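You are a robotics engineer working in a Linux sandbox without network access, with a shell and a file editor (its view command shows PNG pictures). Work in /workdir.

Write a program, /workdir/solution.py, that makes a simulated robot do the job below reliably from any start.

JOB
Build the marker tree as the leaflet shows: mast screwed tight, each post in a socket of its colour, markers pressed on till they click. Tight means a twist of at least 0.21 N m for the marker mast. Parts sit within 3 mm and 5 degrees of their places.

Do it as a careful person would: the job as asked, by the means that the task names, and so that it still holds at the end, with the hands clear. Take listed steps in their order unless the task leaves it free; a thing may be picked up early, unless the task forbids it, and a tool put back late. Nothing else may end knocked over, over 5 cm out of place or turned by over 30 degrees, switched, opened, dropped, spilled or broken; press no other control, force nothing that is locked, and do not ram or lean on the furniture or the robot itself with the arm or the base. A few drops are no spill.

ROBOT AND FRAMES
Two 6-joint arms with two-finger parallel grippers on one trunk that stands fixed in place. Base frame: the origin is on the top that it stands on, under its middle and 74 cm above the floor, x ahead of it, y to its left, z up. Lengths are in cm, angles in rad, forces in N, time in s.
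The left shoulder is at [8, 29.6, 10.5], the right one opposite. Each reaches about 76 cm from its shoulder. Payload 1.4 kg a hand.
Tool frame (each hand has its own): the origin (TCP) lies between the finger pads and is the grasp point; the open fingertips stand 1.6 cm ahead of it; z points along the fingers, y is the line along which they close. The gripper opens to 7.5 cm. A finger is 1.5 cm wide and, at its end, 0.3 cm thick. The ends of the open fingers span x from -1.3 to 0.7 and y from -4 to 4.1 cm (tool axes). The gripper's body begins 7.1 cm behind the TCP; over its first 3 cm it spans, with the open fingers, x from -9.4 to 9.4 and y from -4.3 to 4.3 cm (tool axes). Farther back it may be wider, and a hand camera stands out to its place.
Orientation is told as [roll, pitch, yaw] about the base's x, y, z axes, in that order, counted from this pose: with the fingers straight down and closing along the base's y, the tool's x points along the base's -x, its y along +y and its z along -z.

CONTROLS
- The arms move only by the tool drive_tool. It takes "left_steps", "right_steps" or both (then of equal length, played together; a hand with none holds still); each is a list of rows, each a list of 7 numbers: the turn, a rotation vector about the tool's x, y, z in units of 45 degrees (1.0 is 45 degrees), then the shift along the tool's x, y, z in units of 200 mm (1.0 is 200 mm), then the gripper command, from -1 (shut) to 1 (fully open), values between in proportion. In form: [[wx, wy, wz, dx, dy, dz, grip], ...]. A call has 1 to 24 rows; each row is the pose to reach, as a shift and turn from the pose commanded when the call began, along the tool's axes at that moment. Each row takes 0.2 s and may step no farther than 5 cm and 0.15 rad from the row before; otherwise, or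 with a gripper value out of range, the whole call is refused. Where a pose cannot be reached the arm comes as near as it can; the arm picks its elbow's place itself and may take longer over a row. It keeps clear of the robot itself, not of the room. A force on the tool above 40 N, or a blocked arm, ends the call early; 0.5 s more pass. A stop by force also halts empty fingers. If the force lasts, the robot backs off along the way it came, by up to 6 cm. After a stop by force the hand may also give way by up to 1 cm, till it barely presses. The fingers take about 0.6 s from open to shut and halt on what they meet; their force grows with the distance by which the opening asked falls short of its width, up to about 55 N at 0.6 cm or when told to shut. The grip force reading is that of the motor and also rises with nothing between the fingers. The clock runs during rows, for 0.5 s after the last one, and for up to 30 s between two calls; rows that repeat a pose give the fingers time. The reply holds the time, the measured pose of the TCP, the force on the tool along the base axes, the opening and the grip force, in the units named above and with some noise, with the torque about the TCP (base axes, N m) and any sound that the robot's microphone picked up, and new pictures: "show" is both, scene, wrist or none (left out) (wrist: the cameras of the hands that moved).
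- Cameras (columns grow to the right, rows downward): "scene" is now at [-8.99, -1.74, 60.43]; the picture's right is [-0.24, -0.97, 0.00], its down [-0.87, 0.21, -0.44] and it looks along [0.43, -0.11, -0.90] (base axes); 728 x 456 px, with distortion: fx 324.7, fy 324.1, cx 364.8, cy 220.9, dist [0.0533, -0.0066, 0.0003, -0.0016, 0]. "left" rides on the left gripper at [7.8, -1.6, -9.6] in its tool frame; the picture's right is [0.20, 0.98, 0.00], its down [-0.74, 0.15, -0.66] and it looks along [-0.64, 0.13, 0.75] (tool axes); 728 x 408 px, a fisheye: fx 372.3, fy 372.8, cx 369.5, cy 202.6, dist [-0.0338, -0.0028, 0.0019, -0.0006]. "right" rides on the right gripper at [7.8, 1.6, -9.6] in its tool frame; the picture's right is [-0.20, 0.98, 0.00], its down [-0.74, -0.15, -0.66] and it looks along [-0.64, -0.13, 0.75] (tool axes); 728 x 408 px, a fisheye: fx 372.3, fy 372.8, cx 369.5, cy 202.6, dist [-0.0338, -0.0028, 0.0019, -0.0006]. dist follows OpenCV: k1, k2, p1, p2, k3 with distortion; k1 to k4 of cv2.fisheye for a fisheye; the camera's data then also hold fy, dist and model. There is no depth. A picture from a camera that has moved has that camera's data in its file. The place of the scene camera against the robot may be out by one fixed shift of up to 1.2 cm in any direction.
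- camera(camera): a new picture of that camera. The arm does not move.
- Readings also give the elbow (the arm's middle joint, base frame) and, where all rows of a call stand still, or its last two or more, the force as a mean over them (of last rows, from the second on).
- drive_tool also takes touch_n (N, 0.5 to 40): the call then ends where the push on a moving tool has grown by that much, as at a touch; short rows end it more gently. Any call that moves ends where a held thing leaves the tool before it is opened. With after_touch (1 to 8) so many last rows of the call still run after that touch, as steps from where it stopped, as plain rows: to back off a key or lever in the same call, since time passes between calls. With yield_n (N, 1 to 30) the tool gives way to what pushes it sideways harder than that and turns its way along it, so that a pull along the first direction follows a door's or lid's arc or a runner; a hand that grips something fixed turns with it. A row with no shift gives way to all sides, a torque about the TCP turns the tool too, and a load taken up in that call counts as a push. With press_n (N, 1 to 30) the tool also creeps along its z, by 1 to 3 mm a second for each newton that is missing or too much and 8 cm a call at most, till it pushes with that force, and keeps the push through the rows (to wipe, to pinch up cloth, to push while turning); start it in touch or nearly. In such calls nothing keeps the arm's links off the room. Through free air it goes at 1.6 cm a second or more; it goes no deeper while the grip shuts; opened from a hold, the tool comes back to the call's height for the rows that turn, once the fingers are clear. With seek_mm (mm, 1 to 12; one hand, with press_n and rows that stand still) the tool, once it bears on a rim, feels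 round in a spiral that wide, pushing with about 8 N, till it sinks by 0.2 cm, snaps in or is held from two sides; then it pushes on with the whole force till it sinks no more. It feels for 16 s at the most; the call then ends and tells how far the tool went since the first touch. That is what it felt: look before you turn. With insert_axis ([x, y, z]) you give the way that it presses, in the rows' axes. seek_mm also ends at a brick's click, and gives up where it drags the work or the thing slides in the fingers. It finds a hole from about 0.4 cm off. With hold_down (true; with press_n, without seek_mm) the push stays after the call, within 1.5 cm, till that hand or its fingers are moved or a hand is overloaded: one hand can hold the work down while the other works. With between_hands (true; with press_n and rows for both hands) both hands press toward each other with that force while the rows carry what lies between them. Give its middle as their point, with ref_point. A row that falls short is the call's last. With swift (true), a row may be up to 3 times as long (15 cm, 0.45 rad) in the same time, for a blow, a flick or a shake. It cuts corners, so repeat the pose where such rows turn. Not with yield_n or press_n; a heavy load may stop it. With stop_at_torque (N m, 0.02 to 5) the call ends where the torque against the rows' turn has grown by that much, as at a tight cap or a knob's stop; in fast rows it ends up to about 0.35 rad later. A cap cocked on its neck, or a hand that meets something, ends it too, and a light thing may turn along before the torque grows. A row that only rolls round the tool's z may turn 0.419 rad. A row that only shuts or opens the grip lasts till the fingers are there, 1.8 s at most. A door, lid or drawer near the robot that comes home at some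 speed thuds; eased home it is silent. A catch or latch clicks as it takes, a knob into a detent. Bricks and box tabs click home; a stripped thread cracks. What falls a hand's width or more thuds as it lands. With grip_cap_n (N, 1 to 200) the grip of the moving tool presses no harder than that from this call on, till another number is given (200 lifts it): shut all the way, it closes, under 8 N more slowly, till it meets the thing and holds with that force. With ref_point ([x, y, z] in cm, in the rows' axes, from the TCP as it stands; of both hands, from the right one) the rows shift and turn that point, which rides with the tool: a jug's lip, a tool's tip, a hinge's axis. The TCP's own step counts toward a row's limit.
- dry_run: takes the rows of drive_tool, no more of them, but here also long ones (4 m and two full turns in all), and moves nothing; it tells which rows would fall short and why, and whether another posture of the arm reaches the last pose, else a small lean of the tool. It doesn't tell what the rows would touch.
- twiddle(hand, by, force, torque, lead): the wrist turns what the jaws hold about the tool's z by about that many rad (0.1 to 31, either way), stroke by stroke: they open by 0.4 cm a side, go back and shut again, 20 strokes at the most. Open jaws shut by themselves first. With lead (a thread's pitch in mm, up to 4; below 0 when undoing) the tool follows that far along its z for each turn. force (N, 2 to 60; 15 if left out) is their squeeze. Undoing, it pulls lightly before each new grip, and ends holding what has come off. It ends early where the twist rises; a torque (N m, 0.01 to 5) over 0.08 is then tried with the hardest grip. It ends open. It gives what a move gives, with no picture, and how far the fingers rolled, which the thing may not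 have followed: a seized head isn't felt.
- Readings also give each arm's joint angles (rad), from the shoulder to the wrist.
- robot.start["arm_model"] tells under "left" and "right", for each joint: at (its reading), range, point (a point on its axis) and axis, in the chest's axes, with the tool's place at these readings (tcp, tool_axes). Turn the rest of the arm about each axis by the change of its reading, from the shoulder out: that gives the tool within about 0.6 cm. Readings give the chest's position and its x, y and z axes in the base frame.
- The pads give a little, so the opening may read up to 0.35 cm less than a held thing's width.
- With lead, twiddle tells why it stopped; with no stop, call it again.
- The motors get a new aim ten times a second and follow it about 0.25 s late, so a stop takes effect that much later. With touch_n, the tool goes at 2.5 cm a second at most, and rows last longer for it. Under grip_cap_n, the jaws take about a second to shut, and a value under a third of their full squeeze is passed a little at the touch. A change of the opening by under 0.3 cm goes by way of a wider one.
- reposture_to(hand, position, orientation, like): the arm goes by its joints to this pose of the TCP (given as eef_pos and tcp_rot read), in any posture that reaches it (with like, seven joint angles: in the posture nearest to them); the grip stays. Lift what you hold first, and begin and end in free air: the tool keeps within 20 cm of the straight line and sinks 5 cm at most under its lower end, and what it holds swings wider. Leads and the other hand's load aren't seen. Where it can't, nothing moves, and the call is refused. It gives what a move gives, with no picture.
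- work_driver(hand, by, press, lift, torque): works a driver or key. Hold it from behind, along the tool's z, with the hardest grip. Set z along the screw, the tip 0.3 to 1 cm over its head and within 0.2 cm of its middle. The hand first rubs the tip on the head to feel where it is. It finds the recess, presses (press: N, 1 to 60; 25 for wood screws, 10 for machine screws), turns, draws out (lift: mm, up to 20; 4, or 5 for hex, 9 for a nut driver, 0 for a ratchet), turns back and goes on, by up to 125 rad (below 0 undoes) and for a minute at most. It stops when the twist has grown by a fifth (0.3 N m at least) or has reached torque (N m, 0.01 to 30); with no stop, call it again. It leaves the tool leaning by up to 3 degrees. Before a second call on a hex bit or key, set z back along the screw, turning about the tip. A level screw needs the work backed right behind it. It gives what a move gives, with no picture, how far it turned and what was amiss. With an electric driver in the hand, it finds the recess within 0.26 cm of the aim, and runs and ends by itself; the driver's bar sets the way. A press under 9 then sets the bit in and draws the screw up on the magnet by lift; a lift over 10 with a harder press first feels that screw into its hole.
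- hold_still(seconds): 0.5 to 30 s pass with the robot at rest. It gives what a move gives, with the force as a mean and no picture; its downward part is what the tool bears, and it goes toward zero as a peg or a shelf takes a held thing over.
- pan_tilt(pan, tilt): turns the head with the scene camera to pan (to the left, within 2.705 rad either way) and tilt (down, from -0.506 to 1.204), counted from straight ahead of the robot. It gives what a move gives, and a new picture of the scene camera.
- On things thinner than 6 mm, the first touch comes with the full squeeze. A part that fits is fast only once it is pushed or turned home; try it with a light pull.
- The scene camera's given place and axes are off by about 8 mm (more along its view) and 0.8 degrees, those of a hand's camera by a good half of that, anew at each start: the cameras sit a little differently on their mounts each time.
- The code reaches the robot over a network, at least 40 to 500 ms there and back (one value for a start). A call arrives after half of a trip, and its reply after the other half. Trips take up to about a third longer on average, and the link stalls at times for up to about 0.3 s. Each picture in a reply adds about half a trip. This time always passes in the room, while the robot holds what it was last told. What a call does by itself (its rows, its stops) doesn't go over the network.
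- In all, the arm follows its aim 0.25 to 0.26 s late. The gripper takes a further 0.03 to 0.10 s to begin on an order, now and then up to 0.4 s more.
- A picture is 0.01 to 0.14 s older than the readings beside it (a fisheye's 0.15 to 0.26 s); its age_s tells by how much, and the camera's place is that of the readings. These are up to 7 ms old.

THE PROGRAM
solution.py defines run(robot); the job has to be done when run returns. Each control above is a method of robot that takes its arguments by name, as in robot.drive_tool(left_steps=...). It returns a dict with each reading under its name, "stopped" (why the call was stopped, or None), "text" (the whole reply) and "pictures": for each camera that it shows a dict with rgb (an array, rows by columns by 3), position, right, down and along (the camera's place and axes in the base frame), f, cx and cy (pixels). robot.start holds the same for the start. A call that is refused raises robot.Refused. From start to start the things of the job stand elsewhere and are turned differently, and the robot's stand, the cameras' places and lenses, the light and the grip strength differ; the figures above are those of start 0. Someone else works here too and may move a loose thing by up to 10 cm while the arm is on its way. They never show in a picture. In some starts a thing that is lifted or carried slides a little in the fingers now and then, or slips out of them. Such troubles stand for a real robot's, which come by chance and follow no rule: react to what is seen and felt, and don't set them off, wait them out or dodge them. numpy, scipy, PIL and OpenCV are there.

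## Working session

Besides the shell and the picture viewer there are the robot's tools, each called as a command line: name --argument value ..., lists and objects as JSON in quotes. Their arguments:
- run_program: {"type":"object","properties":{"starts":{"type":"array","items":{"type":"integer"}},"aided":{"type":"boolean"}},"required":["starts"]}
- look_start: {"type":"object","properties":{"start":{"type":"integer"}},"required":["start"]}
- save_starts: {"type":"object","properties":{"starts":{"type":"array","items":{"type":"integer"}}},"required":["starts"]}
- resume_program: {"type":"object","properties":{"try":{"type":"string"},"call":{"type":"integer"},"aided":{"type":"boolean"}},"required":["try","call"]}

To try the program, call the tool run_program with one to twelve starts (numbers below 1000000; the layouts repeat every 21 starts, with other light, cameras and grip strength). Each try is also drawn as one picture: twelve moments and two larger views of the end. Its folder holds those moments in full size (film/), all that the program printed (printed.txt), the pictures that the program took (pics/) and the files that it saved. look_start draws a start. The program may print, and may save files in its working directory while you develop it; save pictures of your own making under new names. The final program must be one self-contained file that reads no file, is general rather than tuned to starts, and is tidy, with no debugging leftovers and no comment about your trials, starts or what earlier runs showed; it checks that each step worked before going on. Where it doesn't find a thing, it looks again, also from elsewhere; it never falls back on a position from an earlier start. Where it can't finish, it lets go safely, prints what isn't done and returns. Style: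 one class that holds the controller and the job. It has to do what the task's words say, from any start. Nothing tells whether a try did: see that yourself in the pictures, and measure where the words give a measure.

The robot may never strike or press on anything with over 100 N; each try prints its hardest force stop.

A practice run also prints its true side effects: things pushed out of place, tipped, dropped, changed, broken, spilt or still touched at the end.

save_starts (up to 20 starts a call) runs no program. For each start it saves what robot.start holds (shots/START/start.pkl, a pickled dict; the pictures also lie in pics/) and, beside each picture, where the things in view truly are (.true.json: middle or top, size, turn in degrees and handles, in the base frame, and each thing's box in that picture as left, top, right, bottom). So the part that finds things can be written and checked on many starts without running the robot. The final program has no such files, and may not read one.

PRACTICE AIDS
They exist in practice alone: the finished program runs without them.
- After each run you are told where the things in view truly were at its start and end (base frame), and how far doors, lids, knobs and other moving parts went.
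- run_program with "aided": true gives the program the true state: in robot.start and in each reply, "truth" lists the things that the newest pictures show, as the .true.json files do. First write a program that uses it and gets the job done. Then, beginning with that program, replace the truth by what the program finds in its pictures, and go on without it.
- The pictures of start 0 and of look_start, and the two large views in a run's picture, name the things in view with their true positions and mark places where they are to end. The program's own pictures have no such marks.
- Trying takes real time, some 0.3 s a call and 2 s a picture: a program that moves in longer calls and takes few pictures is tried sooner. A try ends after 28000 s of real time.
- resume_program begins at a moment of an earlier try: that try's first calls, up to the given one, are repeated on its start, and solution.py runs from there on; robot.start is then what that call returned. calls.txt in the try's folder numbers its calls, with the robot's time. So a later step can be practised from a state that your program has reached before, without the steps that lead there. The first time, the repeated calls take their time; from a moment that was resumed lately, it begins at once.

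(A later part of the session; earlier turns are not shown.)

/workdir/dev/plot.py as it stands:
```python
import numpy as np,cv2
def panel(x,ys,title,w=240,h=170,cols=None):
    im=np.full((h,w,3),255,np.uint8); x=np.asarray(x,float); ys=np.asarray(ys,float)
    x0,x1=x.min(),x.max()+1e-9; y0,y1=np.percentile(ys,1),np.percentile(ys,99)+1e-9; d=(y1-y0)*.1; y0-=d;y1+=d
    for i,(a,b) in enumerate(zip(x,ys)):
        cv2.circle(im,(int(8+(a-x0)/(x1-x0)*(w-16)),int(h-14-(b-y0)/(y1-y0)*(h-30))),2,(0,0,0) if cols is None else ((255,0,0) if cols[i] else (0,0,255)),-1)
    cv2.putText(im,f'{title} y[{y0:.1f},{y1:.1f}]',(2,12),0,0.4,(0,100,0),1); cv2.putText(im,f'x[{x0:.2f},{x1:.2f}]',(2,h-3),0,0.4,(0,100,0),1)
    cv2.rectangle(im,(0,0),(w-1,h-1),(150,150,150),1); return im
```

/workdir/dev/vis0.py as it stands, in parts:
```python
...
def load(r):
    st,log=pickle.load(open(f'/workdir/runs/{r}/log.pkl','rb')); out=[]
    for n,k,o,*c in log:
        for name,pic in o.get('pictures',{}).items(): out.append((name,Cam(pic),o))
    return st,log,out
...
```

```bash
cd /workdir; ls; ls dev runs; cat dev/base.py
```

```text
dev
pics
runs
shots
solution.py
start0
dev:
a.png
b.png
ba.py
ba_005_start1.pkl
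ba_005_start22.pkl
base.py
bb_005_start1.pkl
bb_005_start22.pkl
cal1.py
chk.py
e1.py
e2.py
e3.py
e4.py
err.py
err2.py
errdata.pkl
fing.py
geo.py
kin.py
leaf.png
m0.png
m1.png
m2.png
m3.png
o1.txt
o2.txt
plot.py
trk.py
vis0.py

runs:
003_start1
004_start1
005_start1
005_start22
006_start1
007_start1
import numpy as np, pickle, time, os
from scipy.spatial.transform import Rotation as Rot
np.set_printoptions(precision=3,suppress=True,linewidth=160)
R0=np.diag([-1.,1,-1])
def rv(v): return Rot.from_rotvec(v).as_matrix()
def vr(R): return Rot.from_matrix(R).as_rotvec()
def rpy2R(r): return Rot.from_euler('xyz',r).as_matrix()@R0
def R2rpy(R): return Rot.from_matrix(R@R0).as_euler('xyz')
def pose(yaw,lean=0,roll=0): return rpy2R(np.radians([roll,-lean,yaw]))
def Rx(a): c,s=np.cos(a),np.sin(a); return np.array([[1,0,0],[0,c,-s],[0,s,c]])
def Ry(a): c,s=np.cos(a),np.sin(a); return np.array([[c,0,s],[0,1,0],[-s,0,c]])
def Rz(a): c,s=np.cos(a),np.sin(a); return np.array([[c,-s,0],[s,c,0],[0,0,1]])
LO=np.array([-2.583,-1.536,0.035,-1.536,0.035,-2.059]); HI=np.array([3.019,2.059,3.054,1.536,3.107,2.059])
SG={'left':-1,'right':1}
WT=np.array([4.4,0,16.63])
def fk(h,q):
    s=SG[h]; B=Rz(s*q[0]); p=np.array([6,-30*s,10.5])+B@(np.array([2.,0,0])+Ry(q[1])@[0,0,26.4]+Ry(q[1]+q[2])@[-6,0,24.5]+Ry(q[1]+q[2]+q[3])@[0,0,7.4])
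    R=B@Ry(q[1]+q[2]+q[3])@Rx(s*(q[4]-np.pi/2))@Rz(s*q[5]); return p+R@WT,R
def ik(h,p,R):
    s=SG[h]; W=np.array(p)-R@WT-[6,-30*s,10.5]; a=np.arctan2(W[1],W[0]); M=Rz(-a)@R
    phi=np.arctan2(M[0,2],M[2,2])%(2*np.pi); b=-np.arcsin(M[1,2]); c=np.arctan2(M[1,0],M[1,1])
    r=np.hypot(W[0],W[1])-2-7.4*np.sin(phi); z=W[2]-7.4*np.cos(phi)
    L1,L2,off=26.4,np.hypot(6,24.5),np.arctan2(6,24.5)
    ce=(r*r+z*z-L1*L1-L2*L2)/(2*L1*L2)
    if abs(ce)>1: return None
    e=np.arccos(ce); q2=np.arctan2(r,z)-np.arctan2(L2*np.sin(e),L1+L2*ce); q3=e+off
    return np.array([s*a,q2,q3,phi-q2-q3,np.pi/2+s*b,s*c])
def okq(q,m=0.03): return q is not None and (q>LO+m).all() and (q<HI-m).all()
class Dev:
    def __init__(s,robot):
        s.r=robot; s.last=robot.start; s.log=[]; s.cmd={}; s.grip={'left':1,'right':1}
        for h in ('left','right'): s.cmd[h]=s.meas(h)
    def meas(s,h): return np.array(s.last[h+'_eef_pos']),rpy2R(s.last[h+'_tcp_rot'])
    def q(s,h): return ik(h,*s.meas(h))
    def call(s,name,**k):
        o=getattr(s.r,name)(**k)
        if 'left_eef_pos' in o: s.last=o
        s.log.append((name,k,o,dict(s.cmd))); return o
    def repo(s,h,p,R):
        assert okq(ik(h,p,R)),(p,ik(h,p,R))
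        s.cmd[h]=(np.array(p,float),R)
        return s.call('reposture_to',hand=h,position=[float(x) for x in p],orientation=[float(x) for x in R2rpy(R)])
    def rows(s,h,poses,grip=None,**k):
        if grip is not None: s.grip[h]=grip
        for i in range(0,len(poses),24):
            p0,Rc=s.cmd[h]; ch=poses[i:i+24]
            rows=[[float(x) for x in list(vr(Rc.T@R)/(np.pi/4))+list(Rc.T@(p-p0)/20)+[s.grip[h]]] for p,R in ch]
            s.cmd[h]=ch[-1]
            kk=dict(k)
            if i+24<len(poses): kk.pop('show',None)
            o=s.call('drive_tool',**{h+'_steps':rows},**kk)
            if o['stopped'] or 'out of reach' in o['text']:
                print('   !!',s.extra(o)); s.cmd[h]=s.meas(h); break
        return o
    def extra(s,o): return [l for l in o['text'].split('\n') if not l.startswith(('left_','right_','chest','head pan','time_s')) and 'joints allow' not in l]
    def line(s,h,p,R,step=4.,rstep=0.12,hold=0,**k):
        p0,Rc=s.cmd[h]; p=np.array(p,float); w=vr(Rc.T@R)
        n=max(1,int(np.ceil(max(np.linalg.norm(p-p0)/step,np.linalg.norm(w)/rstep))))
        ps=[(p0+(p-p0)*i/n,Rc@rv(w*i/n)) for i in range(1,n+1)]
        for a in ps: assert okq(ik(h,*a),0.005),(a[0],ik(h,*a))
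        return s.rows(h,ps+[ps[-1]]*hold,**k)
    def joint(s,h,q,step=4.,hold=0,zmin=None,**k):
        q0=ik(h,*s.cmd[h]); n=1
        while True:
            ps=[fk(h,q0+(q-q0)*i/n) for i in range(n+1)]
            if all(np.linalg.norm(a[0]-b[0])<step and np.linalg.norm(vr(a[1].T@b[1]))<0.13 for a,b in zip(ps,ps[1:])): break
            n+=1
        if zmin is not None: assert min(a[0][2] for a in ps[1:])>zmin
        return s.rows(h,ps[1:]+[ps[-1]]*hold,**k)
    def report(s,h,tag=''):
        o=s.last; p,R=s.cmd[h]; pm,Rm=s.meas(h)
        print(f"{tag} {o['time_s']:.1f} {h} cmd",p.round(2),'err',(pm-p).round(2),'rot',np.degrees(vr(Rm@R.T)).round(1),'F',o[h+'_force'],'w',o[h+'_gripper_width'],s.extra(o) or '')
    def snap(s,cam): return s.call('camera',camera=cam)
    def save(s,name='log.pkl'): pickle.dump((s.r.start,s.log),open(name,'wb'))
def aim(h,target,az,lean,z,roll=0,ang=30):
    """tool pose at height z whose camera has the target about ang degrees off the tool axis"""
    R=pose(az,lean,roll); d=R@np.array([-np.sin(np.radians(ang)),0.0,np.cos(np.radians(ang))]); c=R@np.array([7.8,1.6*SG[h],-9.6])
    t=(target[2]-(z+c[2]))/d[2]; return np.array(target)-d*t-c,R
def jac(h,q):
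    p,R=fk(h,q); J=np.zeros((6,6))
    for j in range(6):
        p2,R2=fk(h,q+np.eye(6)[j]*1e-5); J[:3,j]=(p2-p)/1e-3; J[3:,j]=vr(R2@R.T)/1e-5
    return J
```

```bash
cd /workdir; cat dev/vis0.py; cat dev/trk.py; cat dev/geo.py
```

```text
import sys,pickle,cv2; sys.path.insert(0,'/workdir/dev')
from base import *
class Cam:
    def __init__(s,pic):
        s.pic=pic; s.rgb=pic['rgb']; s.p=np.array(pic['position'],float)
        u,_,vt=np.linalg.svd(np.array([pic['right'],pic['down'],pic['along']]).T); s.R=u@vt
        s.f=np.array([pic['f'],pic['fy']]); s.c=np.array([pic['cx'],pic['cy']]); s.k=np.array(pic['dist']); s.fish=pic['model']=='fisheye'
    def proj(s,X,p=None,R=None):
        X=(np.asarray(X,float)-(s.p if p is None else p))@(s.R if R is None else R); k=s.k
        if s.fish:
            r=np.hypot(X[...,0],X[...,1])+1e-12; t=np.arctan2(r,X[...,2]); t2=t*t
            return X[...,:2]*(t*(1+t2*(k[0]+t2*(k[1]+t2*(k[2]+t2*k[3]))))/r)[...,None]*s.f+s.c
        x,y=X[...,0]/X[...,2],X[...,1]/X[...,2]; r2=x*x+y*y; g=1+r2*(k[0]+r2*(k[1]+r2*k[4]))
        return np.stack([x*g+2*k[2]*x*y+k[3]*(r2+2*x*x),y*g+k[2]*(r2+2*y*y)+2*k[3]*x*y],-1)*s.f+s.c
    def ray(s,uv):
        uv=np.asarray(uv,float); a=uv.reshape(-1,1,2); K=np.array([[s.f[0],0,s.c[0]],[0,s.f[1],s.c[1]],[0,0,1]])
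        n=(cv2.fisheye.undistortPoints(a,K,s.k) if s.fish else cv2.undistortPoints(a,K,s.k)).reshape(-1,2)
        d=np.c_[n,np.ones(len(n))]; d/=np.linalg.norm(d,axis=1)[:,None]
        return (d@s.R.T).reshape(uv.shape[:-1]+(3,))
    def onz(s,uv,z):
        d=s.ray(uv); return s.p+d*((z-s.p[2])/d[...,2])[...,None]
def load(r):
    st,log=pickle.load(open(f'/workdir/runs/{r}/log.pkl','rb')); out=[]
    for n,k,o,*c in log:
        for name,pic in o.get('pictures',{}).items(): out.append((name,Cam(pic),o))
    return st,log,out
def sheet(ims,cols,name):
    ims=list(ims)
    while len(ims)%cols: ims.append(np.zeros_like(ims[0]))
    cv2.imwrite(name,np.vstack([np.hstack(ims[i:i+cols]) for i in range(0,len(ims),cols)])[...,::-1])
from vis0 import *
MAT=dict(table=(80,115,145),red=(175,35,35),yellow=(205,170,25),blue=(35,75,165),green=(40,125,50),black=(45,46,48),wood=(175,140,85),
  steel=(140,140,138),grey=(135,135,135),white=(205,203,195),finger=(40,40,42),hole=(15,15,15))
MI={k:i for i,k in enumerate(MAT)}; MC=np.array(list(MAT.values()),float)
def pairdir(a,b):
    d=MC[b]-MC[a]; m=d.mean(); ch=d-m
    soft=any(x in (MI['steel'],MI['grey']) for x in (a,b))
    if np.linalg.norm(ch)>25: d=ch+m*(0.0 if soft else 0.35)
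    n=np.linalg.norm(d); return d/n if n>25 else d*0
PD=np.array([[pairdir(a,b) for b in range(len(MC))] for a in range(len(MC))])
def cyl(m,r,z0,z1,x=0,y=0): return ('cyl',m,x,y,r,z0,z1)
def ball(m,r,z): return ('ball',m,0,0,r,z,z)
def box(m,hx,hy,z0,z1,x=0,y=0,yaw=0): return ('box',m,x,y,(hx,hy,yaw),z0,z1)
def taper(m,a,b): return ('taper',m,0,0,(tuple(a),tuple(b)),a[4],b[4])
def corners(r): return np.array([[[x0,y0,z],[x1,y0,z],[x1,y1,z],[x0,y1,z]] for x0,x1,y0,y1,z in r])
def contour(S,c):
    """points and tangents for camera centre c (body frame)"""
    X=[];T=[];K=[]
    for k,(kind,m,x,y,r,z0,z1) in enumerate(S):
        o=np.array([x,y,0.]); n0=sum(map(len,X))
        if kind=='cyl':
            n=24 if r<1.2 else 40
            a=np.arange(n)*2*np.pi/n; u=np.c_[np.cos(a),np.sin(a),0*a]; t=np.c_[-np.sin(a),np.cos(a),0*a]
            for z in ((z0,z1) if m!='hole' else (z1,)): X.append(o+r*u+[0,0,z]); T.append(t)
            if m!='hole':
              d=c[:2]-o[:2]; b=np.arccos(min(1,r/np.hypot(*d))); a0=np.arctan2(d[1],d[0]); n=12; zz=z0+(z1-z0)*(np.arange(n)+.5)/n
              for sg in (-1,1):
                X.append(np.c_[np.full(n,x+r*np.cos(a0+sg*b)),np.full(n,y+r*np.sin(a0+sg*b)),zz]); T.append(np.tile([0,0,1.],(n,1)))
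        elif kind=='taper':
            C=corners(r)
            for i in range(4):
                for A,B_,n in ((C[0,i],C[1,i],24),(C[0,i],C[0,i-1],6),(C[1,i],C[1,i-1],6)):
                    e=B_-A; X.append(A+(np.arange(n)[:,None]+.5)/n*e); T.append(np.tile(e/np.linalg.norm(e),(n,1)))
        elif kind=='ball':
            o=o+[0,0,z0]; d=c-o; D=np.linalg.norm(d); d/=D; e1=np.cross(d,[0.01,0.02,1]); e1/=np.linalg.norm(e1); e2=np.cross(d,e1)
            a=np.arange(40)*2*np.pi/40; u=np.outer(np.cos(a),e1)+np.outer(np.sin(a),e2)
            X.append(o+d*r*r/D+u*r*np.sqrt(1-(r/D)**2)); T.append(np.cross(d,u))
        else:
            hx,hy,yaw=r; C=np.array([[hx,hy,0],[-hx,hy,0],[-hx,-hy,0],[hx,-hy,0]])@Rz(yaw).T+o; s=(np.arange(12)[:,None]+.5)/12
            for z in ((z0,z1) if m!='hole' else (z1,)):
                for i in range(4):
                    e=C[i-1]-C[i]; X.append(C[i]+s*e+[0,0,z]); T.append(np.tile(e/np.linalg.norm(e),(12,1)))
        K+= [k]*(sum(map(len,X))-n0)
    return np.vstack(X),np.vstack(T),np.array(K)
def cast(S,c,D):
    """first hit depth and material of rays c+tD (body frame)"""
    best=np.full(len(D),np.inf); mat=np.zeros(len(D),int)
    with np.errstate(all='ignore'):
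      for kind,m,x,y,r,z0,z1 in S:
        o=c-[x,y,0]
        if kind=='ball':
            o=o-[0,0,z0]; b=D@o; disc=b*b-o@o+r*r; t0=-b-np.sqrt(disc); ok=disc>0
        else:
            ta,tb=(z0-o[2])/D[:,2],(z1-o[2])/D[:,2]; t0,t1=np.minimum(ta,tb),np.maximum(ta,tb)
            if kind=='cyl':
                a=D[:,0]**2+D[:,1]**2; b=D[:,:2]@o[:2]; sq=np.sqrt(b*b-a*(o[:2]@o[:2]-r*r)); t0=np.maximum(t0,(-b-sq)/a); t1=np.minimum(t1,(-b+sq)/a)
            elif kind=='taper':
                a,b=np.array(r)
                for i in range(4):
                    sl=(b[i]-a[i])/(b[4]-a[4]); sg=1 if i%2 else -1; f0=sg*(o[i//2]-a[i]-sl*(o[2]-a[4])); fd=sg*(D[:,i//2]-sl*D[:,2]); t=-f0/fd
                    t0=np.where(fd<0,np.maximum(t0,t),t0); t1=np.where(fd>0,np.minimum(t1,t),t1)
            else:
                Q=Rz(r[2]); ob=o@Q; Db=D@Q
                for i in (0,1):
                    ta,tb=(-r[i]-ob[i])/Db[:,i],(r[i]-ob[i])/Db[:,i]; t0=np.maximum(t0,np.minimum(ta,tb)); t1=np.minimum(t1,np.maximum(ta,tb))
            ok=t0<t1
        ok&=(t0>0)&(t0<best); best[ok]=t0[ok]; mat[ok]=MI[m]
    return best,mat
def castall(B,c,D):
    best=np.full(len(D),np.inf); mat=np.zeros(len(D),int)
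    for S,p,R in B:
        t,m=cast(S,(c-p)@R,D@R); ok=t<best; best[ok]=t[ok]; mat[ok]=m[ok]
    return best,mat
def norm_img(rgb):
    f=rgb.reshape(-1,3)[::7].astype(np.float32); m=(f[:,2]>1.25*f[:,0])&(f[:,1]>1.1*f[:,0])&(f[:,2]>1.08*f[:,1])&(f[:,2]>50)
    return rgb.astype(np.float32)*(MC[0]/np.median(f[m],axis=0)).astype(np.float32)
def samp(img,uv):
    sh=uv.shape[:-1]; a=uv.reshape(-1,2).astype(np.float32); n=len(a); a=np.vstack([a,np.zeros((-n%256,2),np.float32)]).reshape(-1,256,2)
    return cv2.remap(img,a[...,0],a[...,1],cv2.INTER_CUBIC,borderMode=cv2.BORDER_REPLICATE).reshape(-1,3)[:n].reshape(sh+(3,))
def allpts(B,c):
    X=[];T=[];K=[]
    for i,(S,p,R) in enumerate(B):
        x,t,k=contour(S,(c-p)@R); X.append(x@R.T+p); T.append(t@R.T); K.append(np.c_[np.full(len(k),i),k])
    return np.vstack(X),np.vstack(T),np.vstack(K)
def samples(cam,B,mask=None,gap=1.5):
    X,T,K=allpts(B,cam.p); D=X-cam.p; dist=np.linalg.norm(D,axis=1); D/=dist[:,None]; uv=cam.proj(X); H,W=cam.rgb.shape[:2]
    ok=(uv[:,0]>6)&(uv[:,0]<W-7)&(uv[:,1]>6)&(uv[:,1]<H-7)&(D@cam.R[:,2]>0.3)
    if cam.fish: ok&=np.linalg.norm(uv-cam.c,axis=1)<365
    i=np.nonzero(ok)[0]
    if mask is not None: i=i[~mask[uv[i,1].astype(int),uv[i,0].astype(int)]]
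    N=np.cross(D[i],T[i]); nn=np.linalg.norm(N,axis=1); N/=nn[:,None]+1e-9; e=gap/cam.f[0]
    un=lambda v: v/np.linalg.norm(v,axis=1)[:,None]
    t,m=castall(B,cam.p,np.vstack([un(D[i]-e*N),un(D[i]+e*N),un(D[i]-.1*e*N),un(D[i]+.1*e*N)])); t=t.reshape(4,-1); m=m.reshape(4,-1)
    ok=(m[0]==m[2])&(m[1]==m[3])&(np.abs(PD[m[0],m[1]]).sum(1)>0)&(np.minimum(t[2],t[3])>dist[i]-0.4)&(nn>0.2)
    i=i[ok]; N=N[ok]; m=m[:2,ok]
    tg=un(cam.proj(X[i]+0.01*T[i])-uv[i]); n=np.c_[-tg[:,1],tg[:,0]]; n*=np.sign(((cam.proj(X[i]+0.01*N)-uv[i])*n).sum(1))[:,None]
    return dict(i=i,X=X[i],uv=uv[i],n=n,m=m.T,d=PD[m[0],m[1]],K=K[i])
def search(img,s,reach):
    off=np.arange(-reach-1.5,reach+1.51,0.5); tg=s['n'][:,::-1]*[-1,1]
    P=s['uv'][:,None]+off[None,:,None]*s['n'][:,None]
    pr=((samp(img,P)+samp(img,P+.7*tg[:,None])+samp(img,P-.7*tg[:,None]))/3*s['d'][:,None]).sum(2)
    g=pr[:,4:]-pr[:,:-4]; off=off[2:-2]
    pk=(g[:,1:-1]>=g[:,:-2])&(g[:,1:-1]>g[:,2:]); sc=np.where(pk,g[:,1:-1]*np.exp(-0.5*(off[1:-1]/(0.7*reach+.5))**2),0)
    j=sc.argmax(1)+1; r=np.arange(len(j)); a,b,c=g[r,j-1],g[r,j],g[r,j+1]
    o=off[j]+0.25*(a-c)/np.minimum(a-2*b+c,-1e-6); ok=(sc.max(1)>0)&(b>7)
    return np.where(ok,o,0),np.where(ok,np.minimum(1,b/25),0)
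def coarse(img,cam,s,reach=44):
    im=cv2.GaussianBlur(img,(0,0),1.5); gx=cv2.Sobel(im,cv2.CV_32F,1,0)/8; gy=cv2.Sobel(im,cv2.CV_32F,0,1)/8
    k=np.random.default_rng(0).permutation(len(s['X']))[:250]; D=(s['X'][k]-cam.p)@cam.R; H,W=img.shape[:2]; best=(-1,None)
    g=np.arange(-reach,reach+1,2.5)/cam.f[0]; G=np.stack(np.meshgrid(g,g),-1).reshape(-1,2)
    for roll in np.radians([-5,-2.5,0,2.5,5]):
        w=np.c_[G,np.full(len(G),roll)]; Rs=Rot.from_rotvec(w).as_matrix()
        uv=cam.proj(np.einsum('nj,gjk->gnk',D,Rs),np.zeros(3),np.eye(3)).round().astype(int); u=uv[...,0].clip(0,W-1); v=uv[...,1].clip(0,H-1)
        sc=np.clip(((gx[v,u]*s['n'][k,0,None]+gy[v,u]*s['n'][k,1,None])*s['d'][k]).sum(-1),-5,8).mean(1)
        if sc.max()>best[0]: best=(sc.max(),Rs[sc.argmax()])
    cam.R=cam.R@best[1]; return best[0]
def camjac(cam,X,n):
    uv=cam.proj(X); J=[]
    for k in range(3): J.append(((cam.proj(X,p=cam.p+np.eye(3)[k]*1e-4)-uv)*n).sum(1)/1e-4)
    for k in range(3): J.append(((cam.proj(X,R=rv(np.eye(3)[k]*1e-5)@cam.R)-uv)*n).sum(1)/1e-5)
    return np.array(J).T
def fitcam(img,cam,B,mask,reaches=(10,7,5,3,2,2),sp=1.0,sr=0.1):
    tot=np.zeros(6); Pr=np.diag([sp**-2]*3+[sr**-2]*3)
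    for reach in reaches:
        s=samples(cam,B,mask)
        if len(s['X'])<20: return None
        o,w=search(img,s,reach); J=camjac(cam,s['X'],s['n']); x=np.zeros(6); sg=max(0.4,reach/5)
        for it in range(6):
            r=o-J@x; ww=w/(1+(r/(sg*(1+2*0.5**it)))**2)**2/sg**2/4; H=J.T@(J*ww[:,None])+Pr; x=np.linalg.solve(H,J.T@(ww*o)-Pr@tot)
        tot+=x; cam.p=cam.p+x[:3]; cam.R=rv(x[3:])@cam.R
    r=o-J@x; return dict(H=H,inl=((abs(r)<0.8)&(w>0)).mean(),n=len(r),med=np.median(abs(r[w>0])))
def fingermask(cams):
    a=np.array([c.rgb.max(2) for c in cams]); m=(np.percentile(a,75,axis=0)<85)&(np.array([c.rgb[...,2].astype(int)-c.rgb[...,0] for c in cams]).mean(0)<10)
    return cv2.dilate(cv2.morphologyEx(m.astype(np.uint8),cv2.MORPH_OPEN,np.ones((3,3))),np.ones((13,13)))>0
def draw(cam,B,mask=None,f=2,roi=None):
    s=samples(cam,B,mask); im=cv2.resize(cam.rgb,None,fx=f,fy=f,interpolation=cv2.INTER_CUBIC)
    for u in s['uv']: cv2.circle(im,tuple(int(x) for x in ((u+.5)*f-.5)*16),12,(255,0,255),-1,cv2.LINE_AA,4)
    return im if roi is None else im[roi[1]*f:roi[3]*f,roi[0]*f:roi[2]*f]
from trk import *
G=dict(sr=0.95,sh=1.9,sz0=0.0,sin=0.45,hubr=1.6,armh=0.6,hubh=0.7,armw=0.5,sq=0.7,
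 **{f'R{i}':r for i,r in enumerate([8.5,6,8.5,6.5,8,6])},**{f'A{i}':0. for i in range(1,6)},
 pl=3.5,plh=0.6,bossr=1.5,bossh=2.3,key=0.68,keyh=3.0,studr=0.4,studh=4.6,scr=2.7,scrr=0.3,
 colr=1.5,colh=0.9,colin=0.45,mr=0.95,mz=1.05,Mr=1.4,Mz=1.5,foot=0.55,Foot=0.6,
 knr=1.4,knh=1.2,kn2r=1.15,kn2h=1.5,mrod=0.4,mfl=0.55,mflz=9.8,
 slr=0.65,sl0=1.1,sl1=3.6,rod=0.35,flr=0.5,flt=0.2,pinr=0.2,pinh=0.7,
 rkx=14.5,rky=4.2,rkcy=-2.6,rkcx=0.,rkh=0.6,cupr=1.0,cuph=1.8)
COL=['red','blue','yellow']*2; PL=dict(red=5.5,yellow=7.5,blue=9.7)
def spider(g):
    S=[cyl('black',g['hubr'],0,g['hubh'])]
    for i in range(6):
        a=i*np.pi/3+g.get(f'A{i}',0)/10; R=g[f'R{i}']; x,y=R*np.cos(a),R*np.sin(a)
        S+=[box('black',(R-2)/2,g['armw'],0,g['armh'],x*(R+1)/2/R,y*(R+1)/2/R,a),cyl('black',g['sr0'],0,g['sz0'],x,y),cyl(COL[i],g['sr'],g['sz0'],g['sh'],x,y),cyl('hole',g['sin'],g['sh'],g['sh']+.002,x,y)]
    return S
def basem(g):
    S=[box('steel',g['pl'],g['pl'],0,g['plh']),cyl('steel',g['bossr'],g['plh'],g['bossh']),box('steel',g['key'],g['key'],g['bossh'],g['keyh']),cyl('steel',g['studr'],g['keyh'],g['studh'])]
    return S+[cyl('black',g['scrr'],g['plh'],g['plh']+.02,a*g['scr'],b*g['scr']) for a in (-1,1) for b in (-1,1)]
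def collar(g): return [cyl('white',g['colr'],0,g['colh']),cyl('hole',g['colin'],g['colh'],g['colh']+.002)]
def marker(g): return [ball('grey',g['mr'],g['mz']),cyl('black',g['foot'],0,0.4)]
def large(g): return [ball('grey',g['Mr'],g['Mz']),cyl('black',g['Foot'],0,0.4)]
def mast(g): return [cyl('green',g['kn0r'],0,g['kn0']),cyl('green',g['knr'],g['kn0'],g['knh']),cyl('green',g['kn2r'],g['knh'],g['kn2h']),cyl('black',g['mrod'],g['kn2h'],g['mflz']),cyl('steel',g['mfl'],g['mflz'],g['mflz']+g['flt']),cyl('steel',g['pinr'],g['mflz'],10.6)]
def post(g,c):
    L=PL[c]; f=L-g['pinh']
    return [cyl(c,g['slr'],g['sl0'],g['sl1']),cyl('black',g['rod'],g['sl1'],f-g['flt']),cyl('steel',g['flr'],f-g['flt'],f),cyl('steel',g['pinr'],f,L-.1)]
def rack(g): return [box('wood',g['rkx'],g['rky'],0,g['rkh'],g['rkcx'],g['rkcy'])]+[cyl('wood',g['cupr'],g['rkh'],g['cuph'],(i-2.5)*4.9,0) for i in range(6)]
def scene(g):
    B=[]; I=np.eye(3)
    B.append((spider(g),np.array([g['spx'],g['spy'],0]),Rz(g['spa']/10)))
    B.append((basem(g),np.array([g['bx'],g['by'],0]),Rz(g['ba']/10)))
    B.append((rack(g),np.array([29,-32.95,0]),Rz(-np.pi/2)))
    for i in range(6): B.append((post(g,COL[i]),np.array([29,-20.7-4.9*i,0.7]),I))
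    for i,f in enumerate([collar,mast,large]+[marker]*6): B.append((f(g),np.array([g[f'x{i}'],g[f'y{i}'],0]),I))
    return B
for i,(x,y) in enumerate([(17.9,8.2),(36.5,-10.3),(48.9,22.8),(20.3,-16.5),(36.3,-30.9),(33.6,-26.5),(39.5,-37.3),(24.3,-14.1),(16.9,-32.5)]): G[f'x{i}']=x; G[f'y{i}']=y
G.update(spx=31.4,spy=13,spa=np.radians(9)*10,bx=26,by=-7.5,ba=0.)
G.update(kn0r=0.9,kn0=0.3,sr0=0.9)
```

```bash
cd /workdir; cat dev/cal1.py; cat dev/fing.py; cat dev/err2.py | head -80; cat shots/0/pics/000_scene.true.json | head -c 2500; python -c "
import pickle
g=pickle.load(open('dev/bb_005_start1.pkl','rb'))
print(type(g)); 
x=g[0] if isinstance(g,(tuple,list)) else g
print({k:round(float(v),3) for k,v in x.items()})
"
```

```text
from vis0 import *
CAL={'left':([0.12,0.12,-0.52],[0.2,0.3,-0.1],[1.68,0.56,-0.11],[0.21,-0.63,0],[-0.32,0.39,0.5,3.48,-1.4,1.95]),
     'right':([0.69,0.08,-0.22],[0,-0.4,0],[-0.37,0.34,-0.37],[-0.16,-0.88,0],[0.56,0.11,0.18,-1.37,2.1,-1.39])}
def truetool(h,o):
    mp,mr,bp,br,dq=CAL[h]; p,R=fk(h,ik(h,o[h+'_eef_pos'],rpy2R(o[h+'_tcp_rot']))+np.radians(dq)); Q=rv(np.radians(br)); oo=np.array([6,-30*SG[h],0]); return oo+Q@(p-oo)+bp,Q@R
def fixcam(h,c,o):
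    tp,tR=np.array(o[h+'_eef_pos']),rpy2R(o[h+'_tcp_rot']); mp=(c.p-tp)@tR; mR=tR.T@c.R; p,R=truetool(h,o)
    c.p=p+R@(mp+CAL[h][0]); c.R=R@rv(np.radians(CAL[h][1]))@mR
from trk import *
F=dict(xa0=-0.3,xb0=0.25,t0=0.25,z0=1.7,s0=0,xa1=-1.6,xb1=0.5,t1=0.6,z1=-0.7,s1=0.03,xa2=-5.5,xb2=0.7,t2=2.5,z2=-5.5,s2=0.2)
def fingers(g,w):
    S=[]
    for sg in (-1,1):
        def sec(xa,xb,t,z,s): y=sorted([sg*(w/2+s),sg*(w/2+t)]); return (xa,xb,y[0],y[1],z)
        L=[sec(g[f'xa{i}'],g[f'xb{i}'],g[f't{i}'],g[f'z{i}'],g[f's{i}']) for i in range(3)]
        S+=[taper('finger',L[1],L[0]),taper('finger',L[2],L[1])]
    return S
def toolcam(h,c,o):
    tp,tR=np.array(o[h+'_eef_pos']),rpy2R(o[h+'_tcp_rot']); c.p=(c.p-tp)@tR; c.R=tR.T@c.R
if __name__=='__main__':
    st,log,P=load('006_start1'); groups=[]
    for h,r in (('left',range(0,6)),('right',range(6,12))): groups.append((h,[(P[i][1],P[i][2]) for i in r]))
    for s in range(21):
        d=pickle.load(open(f'../shots/{s}/start.pkl','rb'))
        for h in ('left','right'): groups.append((h,[(Cam(d['pictures'][h]),d)]))
    mask=np.zeros((408,728),bool); mask[310:]=True; I=np.eye(3); Z=np.zeros(3)
    GG=[]
    for h,L in groups:
        for c,o in L:
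            toolcam(h,c,o); c.p0,c.R0=c.p.copy(),c.R.copy(); c.img=norm_img(c.rgb) if (c.rgb[...,2]>1.3*c.rgb[...,0]).mean()>.1 else c.rgb.astype(np.float32)
        c,o=L[0]; B=[(fingers(F,o[h+'_gripper_width']),Z,I)]; best=(-1,)
        s=samples(c,B,mask); im=cv2.GaussianBlur(c.img,(0,0),1.5); gx=cv2.Sobel(im,cv2.CV_32F,1,0)/8; gy=cv2.Sobel(im,cv2.CV_32F,0,1)/8
        g=np.arange(-0.9,0.91,0.09); D=np.stack(np.meshgrid(g,g,g),-1).reshape(-1,3); k=slice(None,None,2)
        uv=c.proj(s['X'][None,k]-D[:,None]).round().astype(int); u,v=uv[...,0].clip(0,727),uv[...,1].clip(0,407)
        sc=np.clip(((gx[v,u]*s['n'][k,0,None]+gy[v,u]*s['n'][k,1,None])*s['d'][k]).sum(-1),-5,8).mean(1)
        GG.append(np.r_[D[sc.argmax()],0,0,0])
    keys=[k for k in F if k not in('z2',)]; F0=dict(F); Pr=np.diag([1/.3**2]*3+[1/.005**2]*3)
    for reach in (6,4,3,3,2,2,2):
        H=np.eye(len(keys))/.3**2; g=np.array([(F0[k]-F[k])/.09 for k in keys]); keep=[]; inl=[]
        for (h,L),m in zip(groups,GG):
            A=Pr.copy(); b=-Pr@m; C=np.zeros((len(keys),6))
            for c,o in L:
                c.p=c.p0+m[:3]; c.R=rv(m[3:])@c.R0; w_=o[h+'_gripper_width']; B=[(fingers(F,w_),Z,I)]; s=samples(c,B,mask); off,w=search(c.img,s,reach)
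                Jc=camjac(c,s['X'],s['n']); Jg=np.array([((c.proj(contour(fingers({**F,k:F[k]+1e-3},w_),c.p)[0][s['i']])-s['uv'])*s['n']).sum(1)/1e-3 for k in keys]).T
                ww=w/(1+(off/(reach/2.5))**2)**2/4; A+=Jc.T@(Jc*ww[:,None]); b+=Jc.T@(ww*off); C+=Jg.T@(Jc*ww[:,None]); H+=Jg.T@(Jg*ww[:,None]); g+=Jg.T@(ww*off); inl.append(((abs(off)<.7)&(w>0)).mean())
            Ai=np.linalg.inv(A); H-=C@Ai@C.T; g-=C@Ai@b; keep.append((Ai,b,C))
        x=np.linalg.solve(H,g)
        for k,d in zip(keys,x): F[k]+=d
        for m,(Ai,b,C) in zip(GG,keep): m+=Ai@(b-C.T@x)
        print(reach,np.median(inl),min(inl))
    print({k:round(float(v),3) for k,v in F.items()}); GG=np.array(GG)*[1,1,1,57.3,57.3,57.3]; print(GG[:6].round(2),GG.mean(0),GG.std(0),abs(GG).max(0))
    print('sd',np.sqrt(np.diag(keep[1][0]))*[1,1,1,57,57,57],np.sqrt(np.diag(keep[5][0]))*[1,1,1,57,57,57])
    sheet([draw(c,[(fingers(F,o['right_gripper_width']),Z,I)],mask,2,(230,130,530,330)) for c,o in [groups[1][1][i] for i in (0,3,4,5)]],2,'a.png')
from vis0 import *
from plot import *
from scipy.optimize import least_squares
ALL=pickle.load(open('errdata.pkl','rb'))
def feats(h,d,model):
    q=d['q']; F=[np.eye(6)]
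    a,b,c=q[1],q[1]+q[2],q[1]+q[2]+q[3]
    def col(j,v): e=np.zeros((6,1)); e[j]=v; F.append(e)
    if 'g' in model:
        col(1,np.sin(a)); col(2,np.sin(b-.24)); col(3,np.sin(c)); col(4,np.cos(q[4]))
    if 'b' in model:
        for j in range(6): col(j,d['dir'][j])
    if 's' in model:
        for j in range(6): col(j,q[j]-[0.5,0,1.5,1.3,1.57,0][j])
    return np.hstack(F)
for run,out in ALL.items():
  for h,L in out.items():
    L=[d for d in L if d['inl']>0.75]; mp=np.mean([d['mp'] for d in L],0); mR=Rot.from_matrix([d['mR'] for d in L]).mean().as_matrix()
    for model in ('B','bB','gbB','gbsB'):
        nf=feats(h,L[0],model).shape[1]
        def res(x,raw=False):
            E=[]
            for d in L:
                p,R=fk(h,d['q']+feats(h,d,model)@x[12:])
                if 'B' in model: Q=rv(x[9:12]); o=np.array([6,-30*SG[h],0]); p=o+Q@(p-o)+x[6:9]; R=Q@R
                e=np.r_[d['p']-p-R@(mp+x[:3]),vr(d['R']@(R@rv(x[3:6])@mR).T)]
                E.append(e if raw else e*[20,20,20,500,500,500])
            return np.array(E) if raw else np.r_[np.ravel(E),x[:3]/.5,x[3:6]/.01,x[6:9]/1,x[9:11]/.05,x[11:12]/.001,x[12:18]/.1,x[18:]/.02]
        r=least_squares(res,np.zeros(12+nf),loss='soft_l1'); E=res(r.x,True)
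        print(run[4:],h[0],f'{model:3s}','rms',(1.48*np.median(abs(E),0)*[1,1,1,57.3,57.3,57.3]).round(2),'mount',r.x[:3].round(2),np.degrees(r.x[3:6]).round(1),'base',r.x[6:9].round(2),np.degrees(r.x[9:12]).round(2),'\n        dq',np.degrees(r.x[12:]).round(2))
{"time_s": 0.0, "things": [{"name": "marker spider", "centre": [31.8, -9.6, 1.0], "size": [16.9, 15.6, 1.9], "yaw": -13.0, "tilt": 0, "foot_top_z": [0.0, 1.9], "box": [315, 144, 389, 213]}, {"name": "clamp collar", "centre": [13.0, 17.6, 0.5], "size": [3.0, 3.0, 0.9], "yaw": 51.0, "tilt": 0, "foot_top_z": [0.0, 0.9], "box": [220, 279, 239, 297]}, {"name": "red post", "centre": [42.2, -29.5, 3.5], "size": [1.3, 1.3, 5.5], "yaw": -45.0, "tilt": 0, "foot_top_z": [0.7, 6.2], "box": [422, 109, 430, 125]}, {"name": "blue post", "centre": [56.1, -43.4, 5.6], "size": [1.3, 1.3, 9.7], "yaw": -45.0, "tilt": 0, "foot_top_z": [0.7, 10.4], "box": [456, 43, 470, 77]}, {"name": "yellow post", "centre": [49.2, -36.5, 4.5], "size": [1.3, 1.3, 7.5], "yaw": -45.0, "tilt": 0, "foot_top_z": [0.7, 8.2], "box": [440, 77, 451, 100]}, {"name": "red post", "centre": [52.6, -39.9, 3.5], "size": [1.3, 1.3, 5.5], "yaw": -45.0, "tilt": 0, "foot_top_z": [0.7, 6.2], "box": [449, 72, 456, 88]}, {"name": "blue post", "centre": [45.7, -33.0, 5.6], "size": [1.3, 1.3, 9.7], "yaw": -45.0, "tilt": 0, "foot_top_z": [0.7, 10.4], "box": [431, 81, 444, 112]}, {"name": "yellow post", "centre": [59.6, -46.8, 4.5], "size": [1.3, 1.3, 7.5], "yaw": -45.0, "tilt": 0, "foot_top_z": [0.7, 8.2], "box": [464, 41, 475, 66]}, {"name": "marker mast", "centre": [-6.3, 5.3, 5.4], "size": [2.8, 2.8, 10.7], "yaw": 177.0, "tilt": 0, "foot_top_z": [0.0, 10.7], "box": [301, 375, 315, 396]}, {"name": "small marker", "centre": [40.3, -22.9, 1.0], "size": [1.9, 1.9, 2.0], "yaw":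 -103.0, "tilt": 0, "foot_top_z": [0.0, 2.0], "box": [396, 133, 404, 143]}, {"name": "small marker", "centre": [51.9, -14.1, 1.0], "size": [1.9, 1.9, 2.0], "yaw": -179.0, "tilt": 0, "foot_top_z": [0.0, 2.0], "box": [348, 104, 357, 113]}, {"name": "small marker", "centre": [26.5, -24.8, 1.0], "size": [1.9, 1.9, 2.0], "yaw": -142.0, "tilt": 0, "foot_top_z": [0.0, 2.0], "box": [422, 179, 431, 188]}, {"name": "small marker", "centre": [29.0, -31.1, 1.0], "size": [1.9, 1.9, 2.0], "yaw": 56.0, "tilt": 0, "foot_top_z": [0.0, 2.0], "box": [445, 164, 454, 174]}, {"name": "small marker", "centre": [62.2, -30.2, 1.0], "size": [1.9, 1.9, 2.0], "yaw": 127.0, "tilt": 0, "foot_top_z": [0.0, 2.0], "box": [399, 66, 407, 75]}, {"name": "small marker", "centre": [27.0, -36.4, 1.0], "size": [1.9, 1.9, 2.0], "yaw": -41.0, "tilt": 0, "foot_top_z": [0.0, 2.0], "box": [471, 168, 480, 177]}, {"name": "large marker", "centre": [17.6, 1.7, 1.5], "size": [2.8, 2.8, 2.9], "ya<class 'tuple'>
{'sr': 0.926, 'sh': 1.796, 'sz0': 0.362, 'sin': 0.389, 'hubr': 2.102, 'armh': 0.803, 'hubh': 1.114, 'armw': 0.581, 'sq': 0.7, 'R0': 8.374, 'R1': 5.992, 'R2': 7.812, 'R3': 6.626, 'R4': 8.012, 'R5': 5.779, 'A1': 0.377, 'A2': -0.321, 'A3': 0.525, 'A4': -0.375, 'A5': 0.305, 'pl': 3.458, 'plh': 0.777, 'bossr': 1.6, 'bossh': 2.3, 'key': 0.7, 'keyh': 3.1, 'studr': 0.366, 'studh': 5.128, 'scr': 2.601, 'scrr': 0.307, 'colr': 1.494, 'colh': 0.819, 'colin': 0.421, 'mr': 0.955, 'mz': 1.073, 'Mr': 1.397, 'Mz': 1.556, 'foot': 0.567, 'Foot': 0.599, 'knr': 1.373, 'knh': 1.634, 'kn2r': 0.75, 'kn2h': 2.39, 'mrod': 0.356, 'mfl': 0.468, 'mflz': 9.794, 'slr': 0.613, 'sl0': 1.424, 'sl1': 3.692, 'rod': 0.304, 'flr': 0.482, 'flt': 0.189, 'pinr': 0.197, 'pinh': 0.723, 'rkx': 13.886, 'rky': 4.673, 'rkcy': -2.998, 'rkcx': 0.059, 'rkh': 0.581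, 'cupr': 0.987, 'cuph': 2.039, 'x0': 17.892, 'y0': 8.223, 'x1': 36.49, 'y1': -10.303, 'x2': 48.898, 'y2': 22.83, 'x3': 20.333, 'y3': -16.5, 'x4': 36.28, 'y4': -30.897, 'x5': 33.607, 'y5': -26.48, 'x6': 39.517, 'y6': -37.238, 'x7': 24.305, 'y7': -14.077, 'x8': 16.926, 'y8': -32.461, 'spx': 31.524, 'spy': 12.953, 'spa': 1.602, 'bx': 26.805, 'by': -7.46, 'ba': 0.0, 'kn0r': 1.027, 'kn0': 0.469, 'sr0': 0.919}
```

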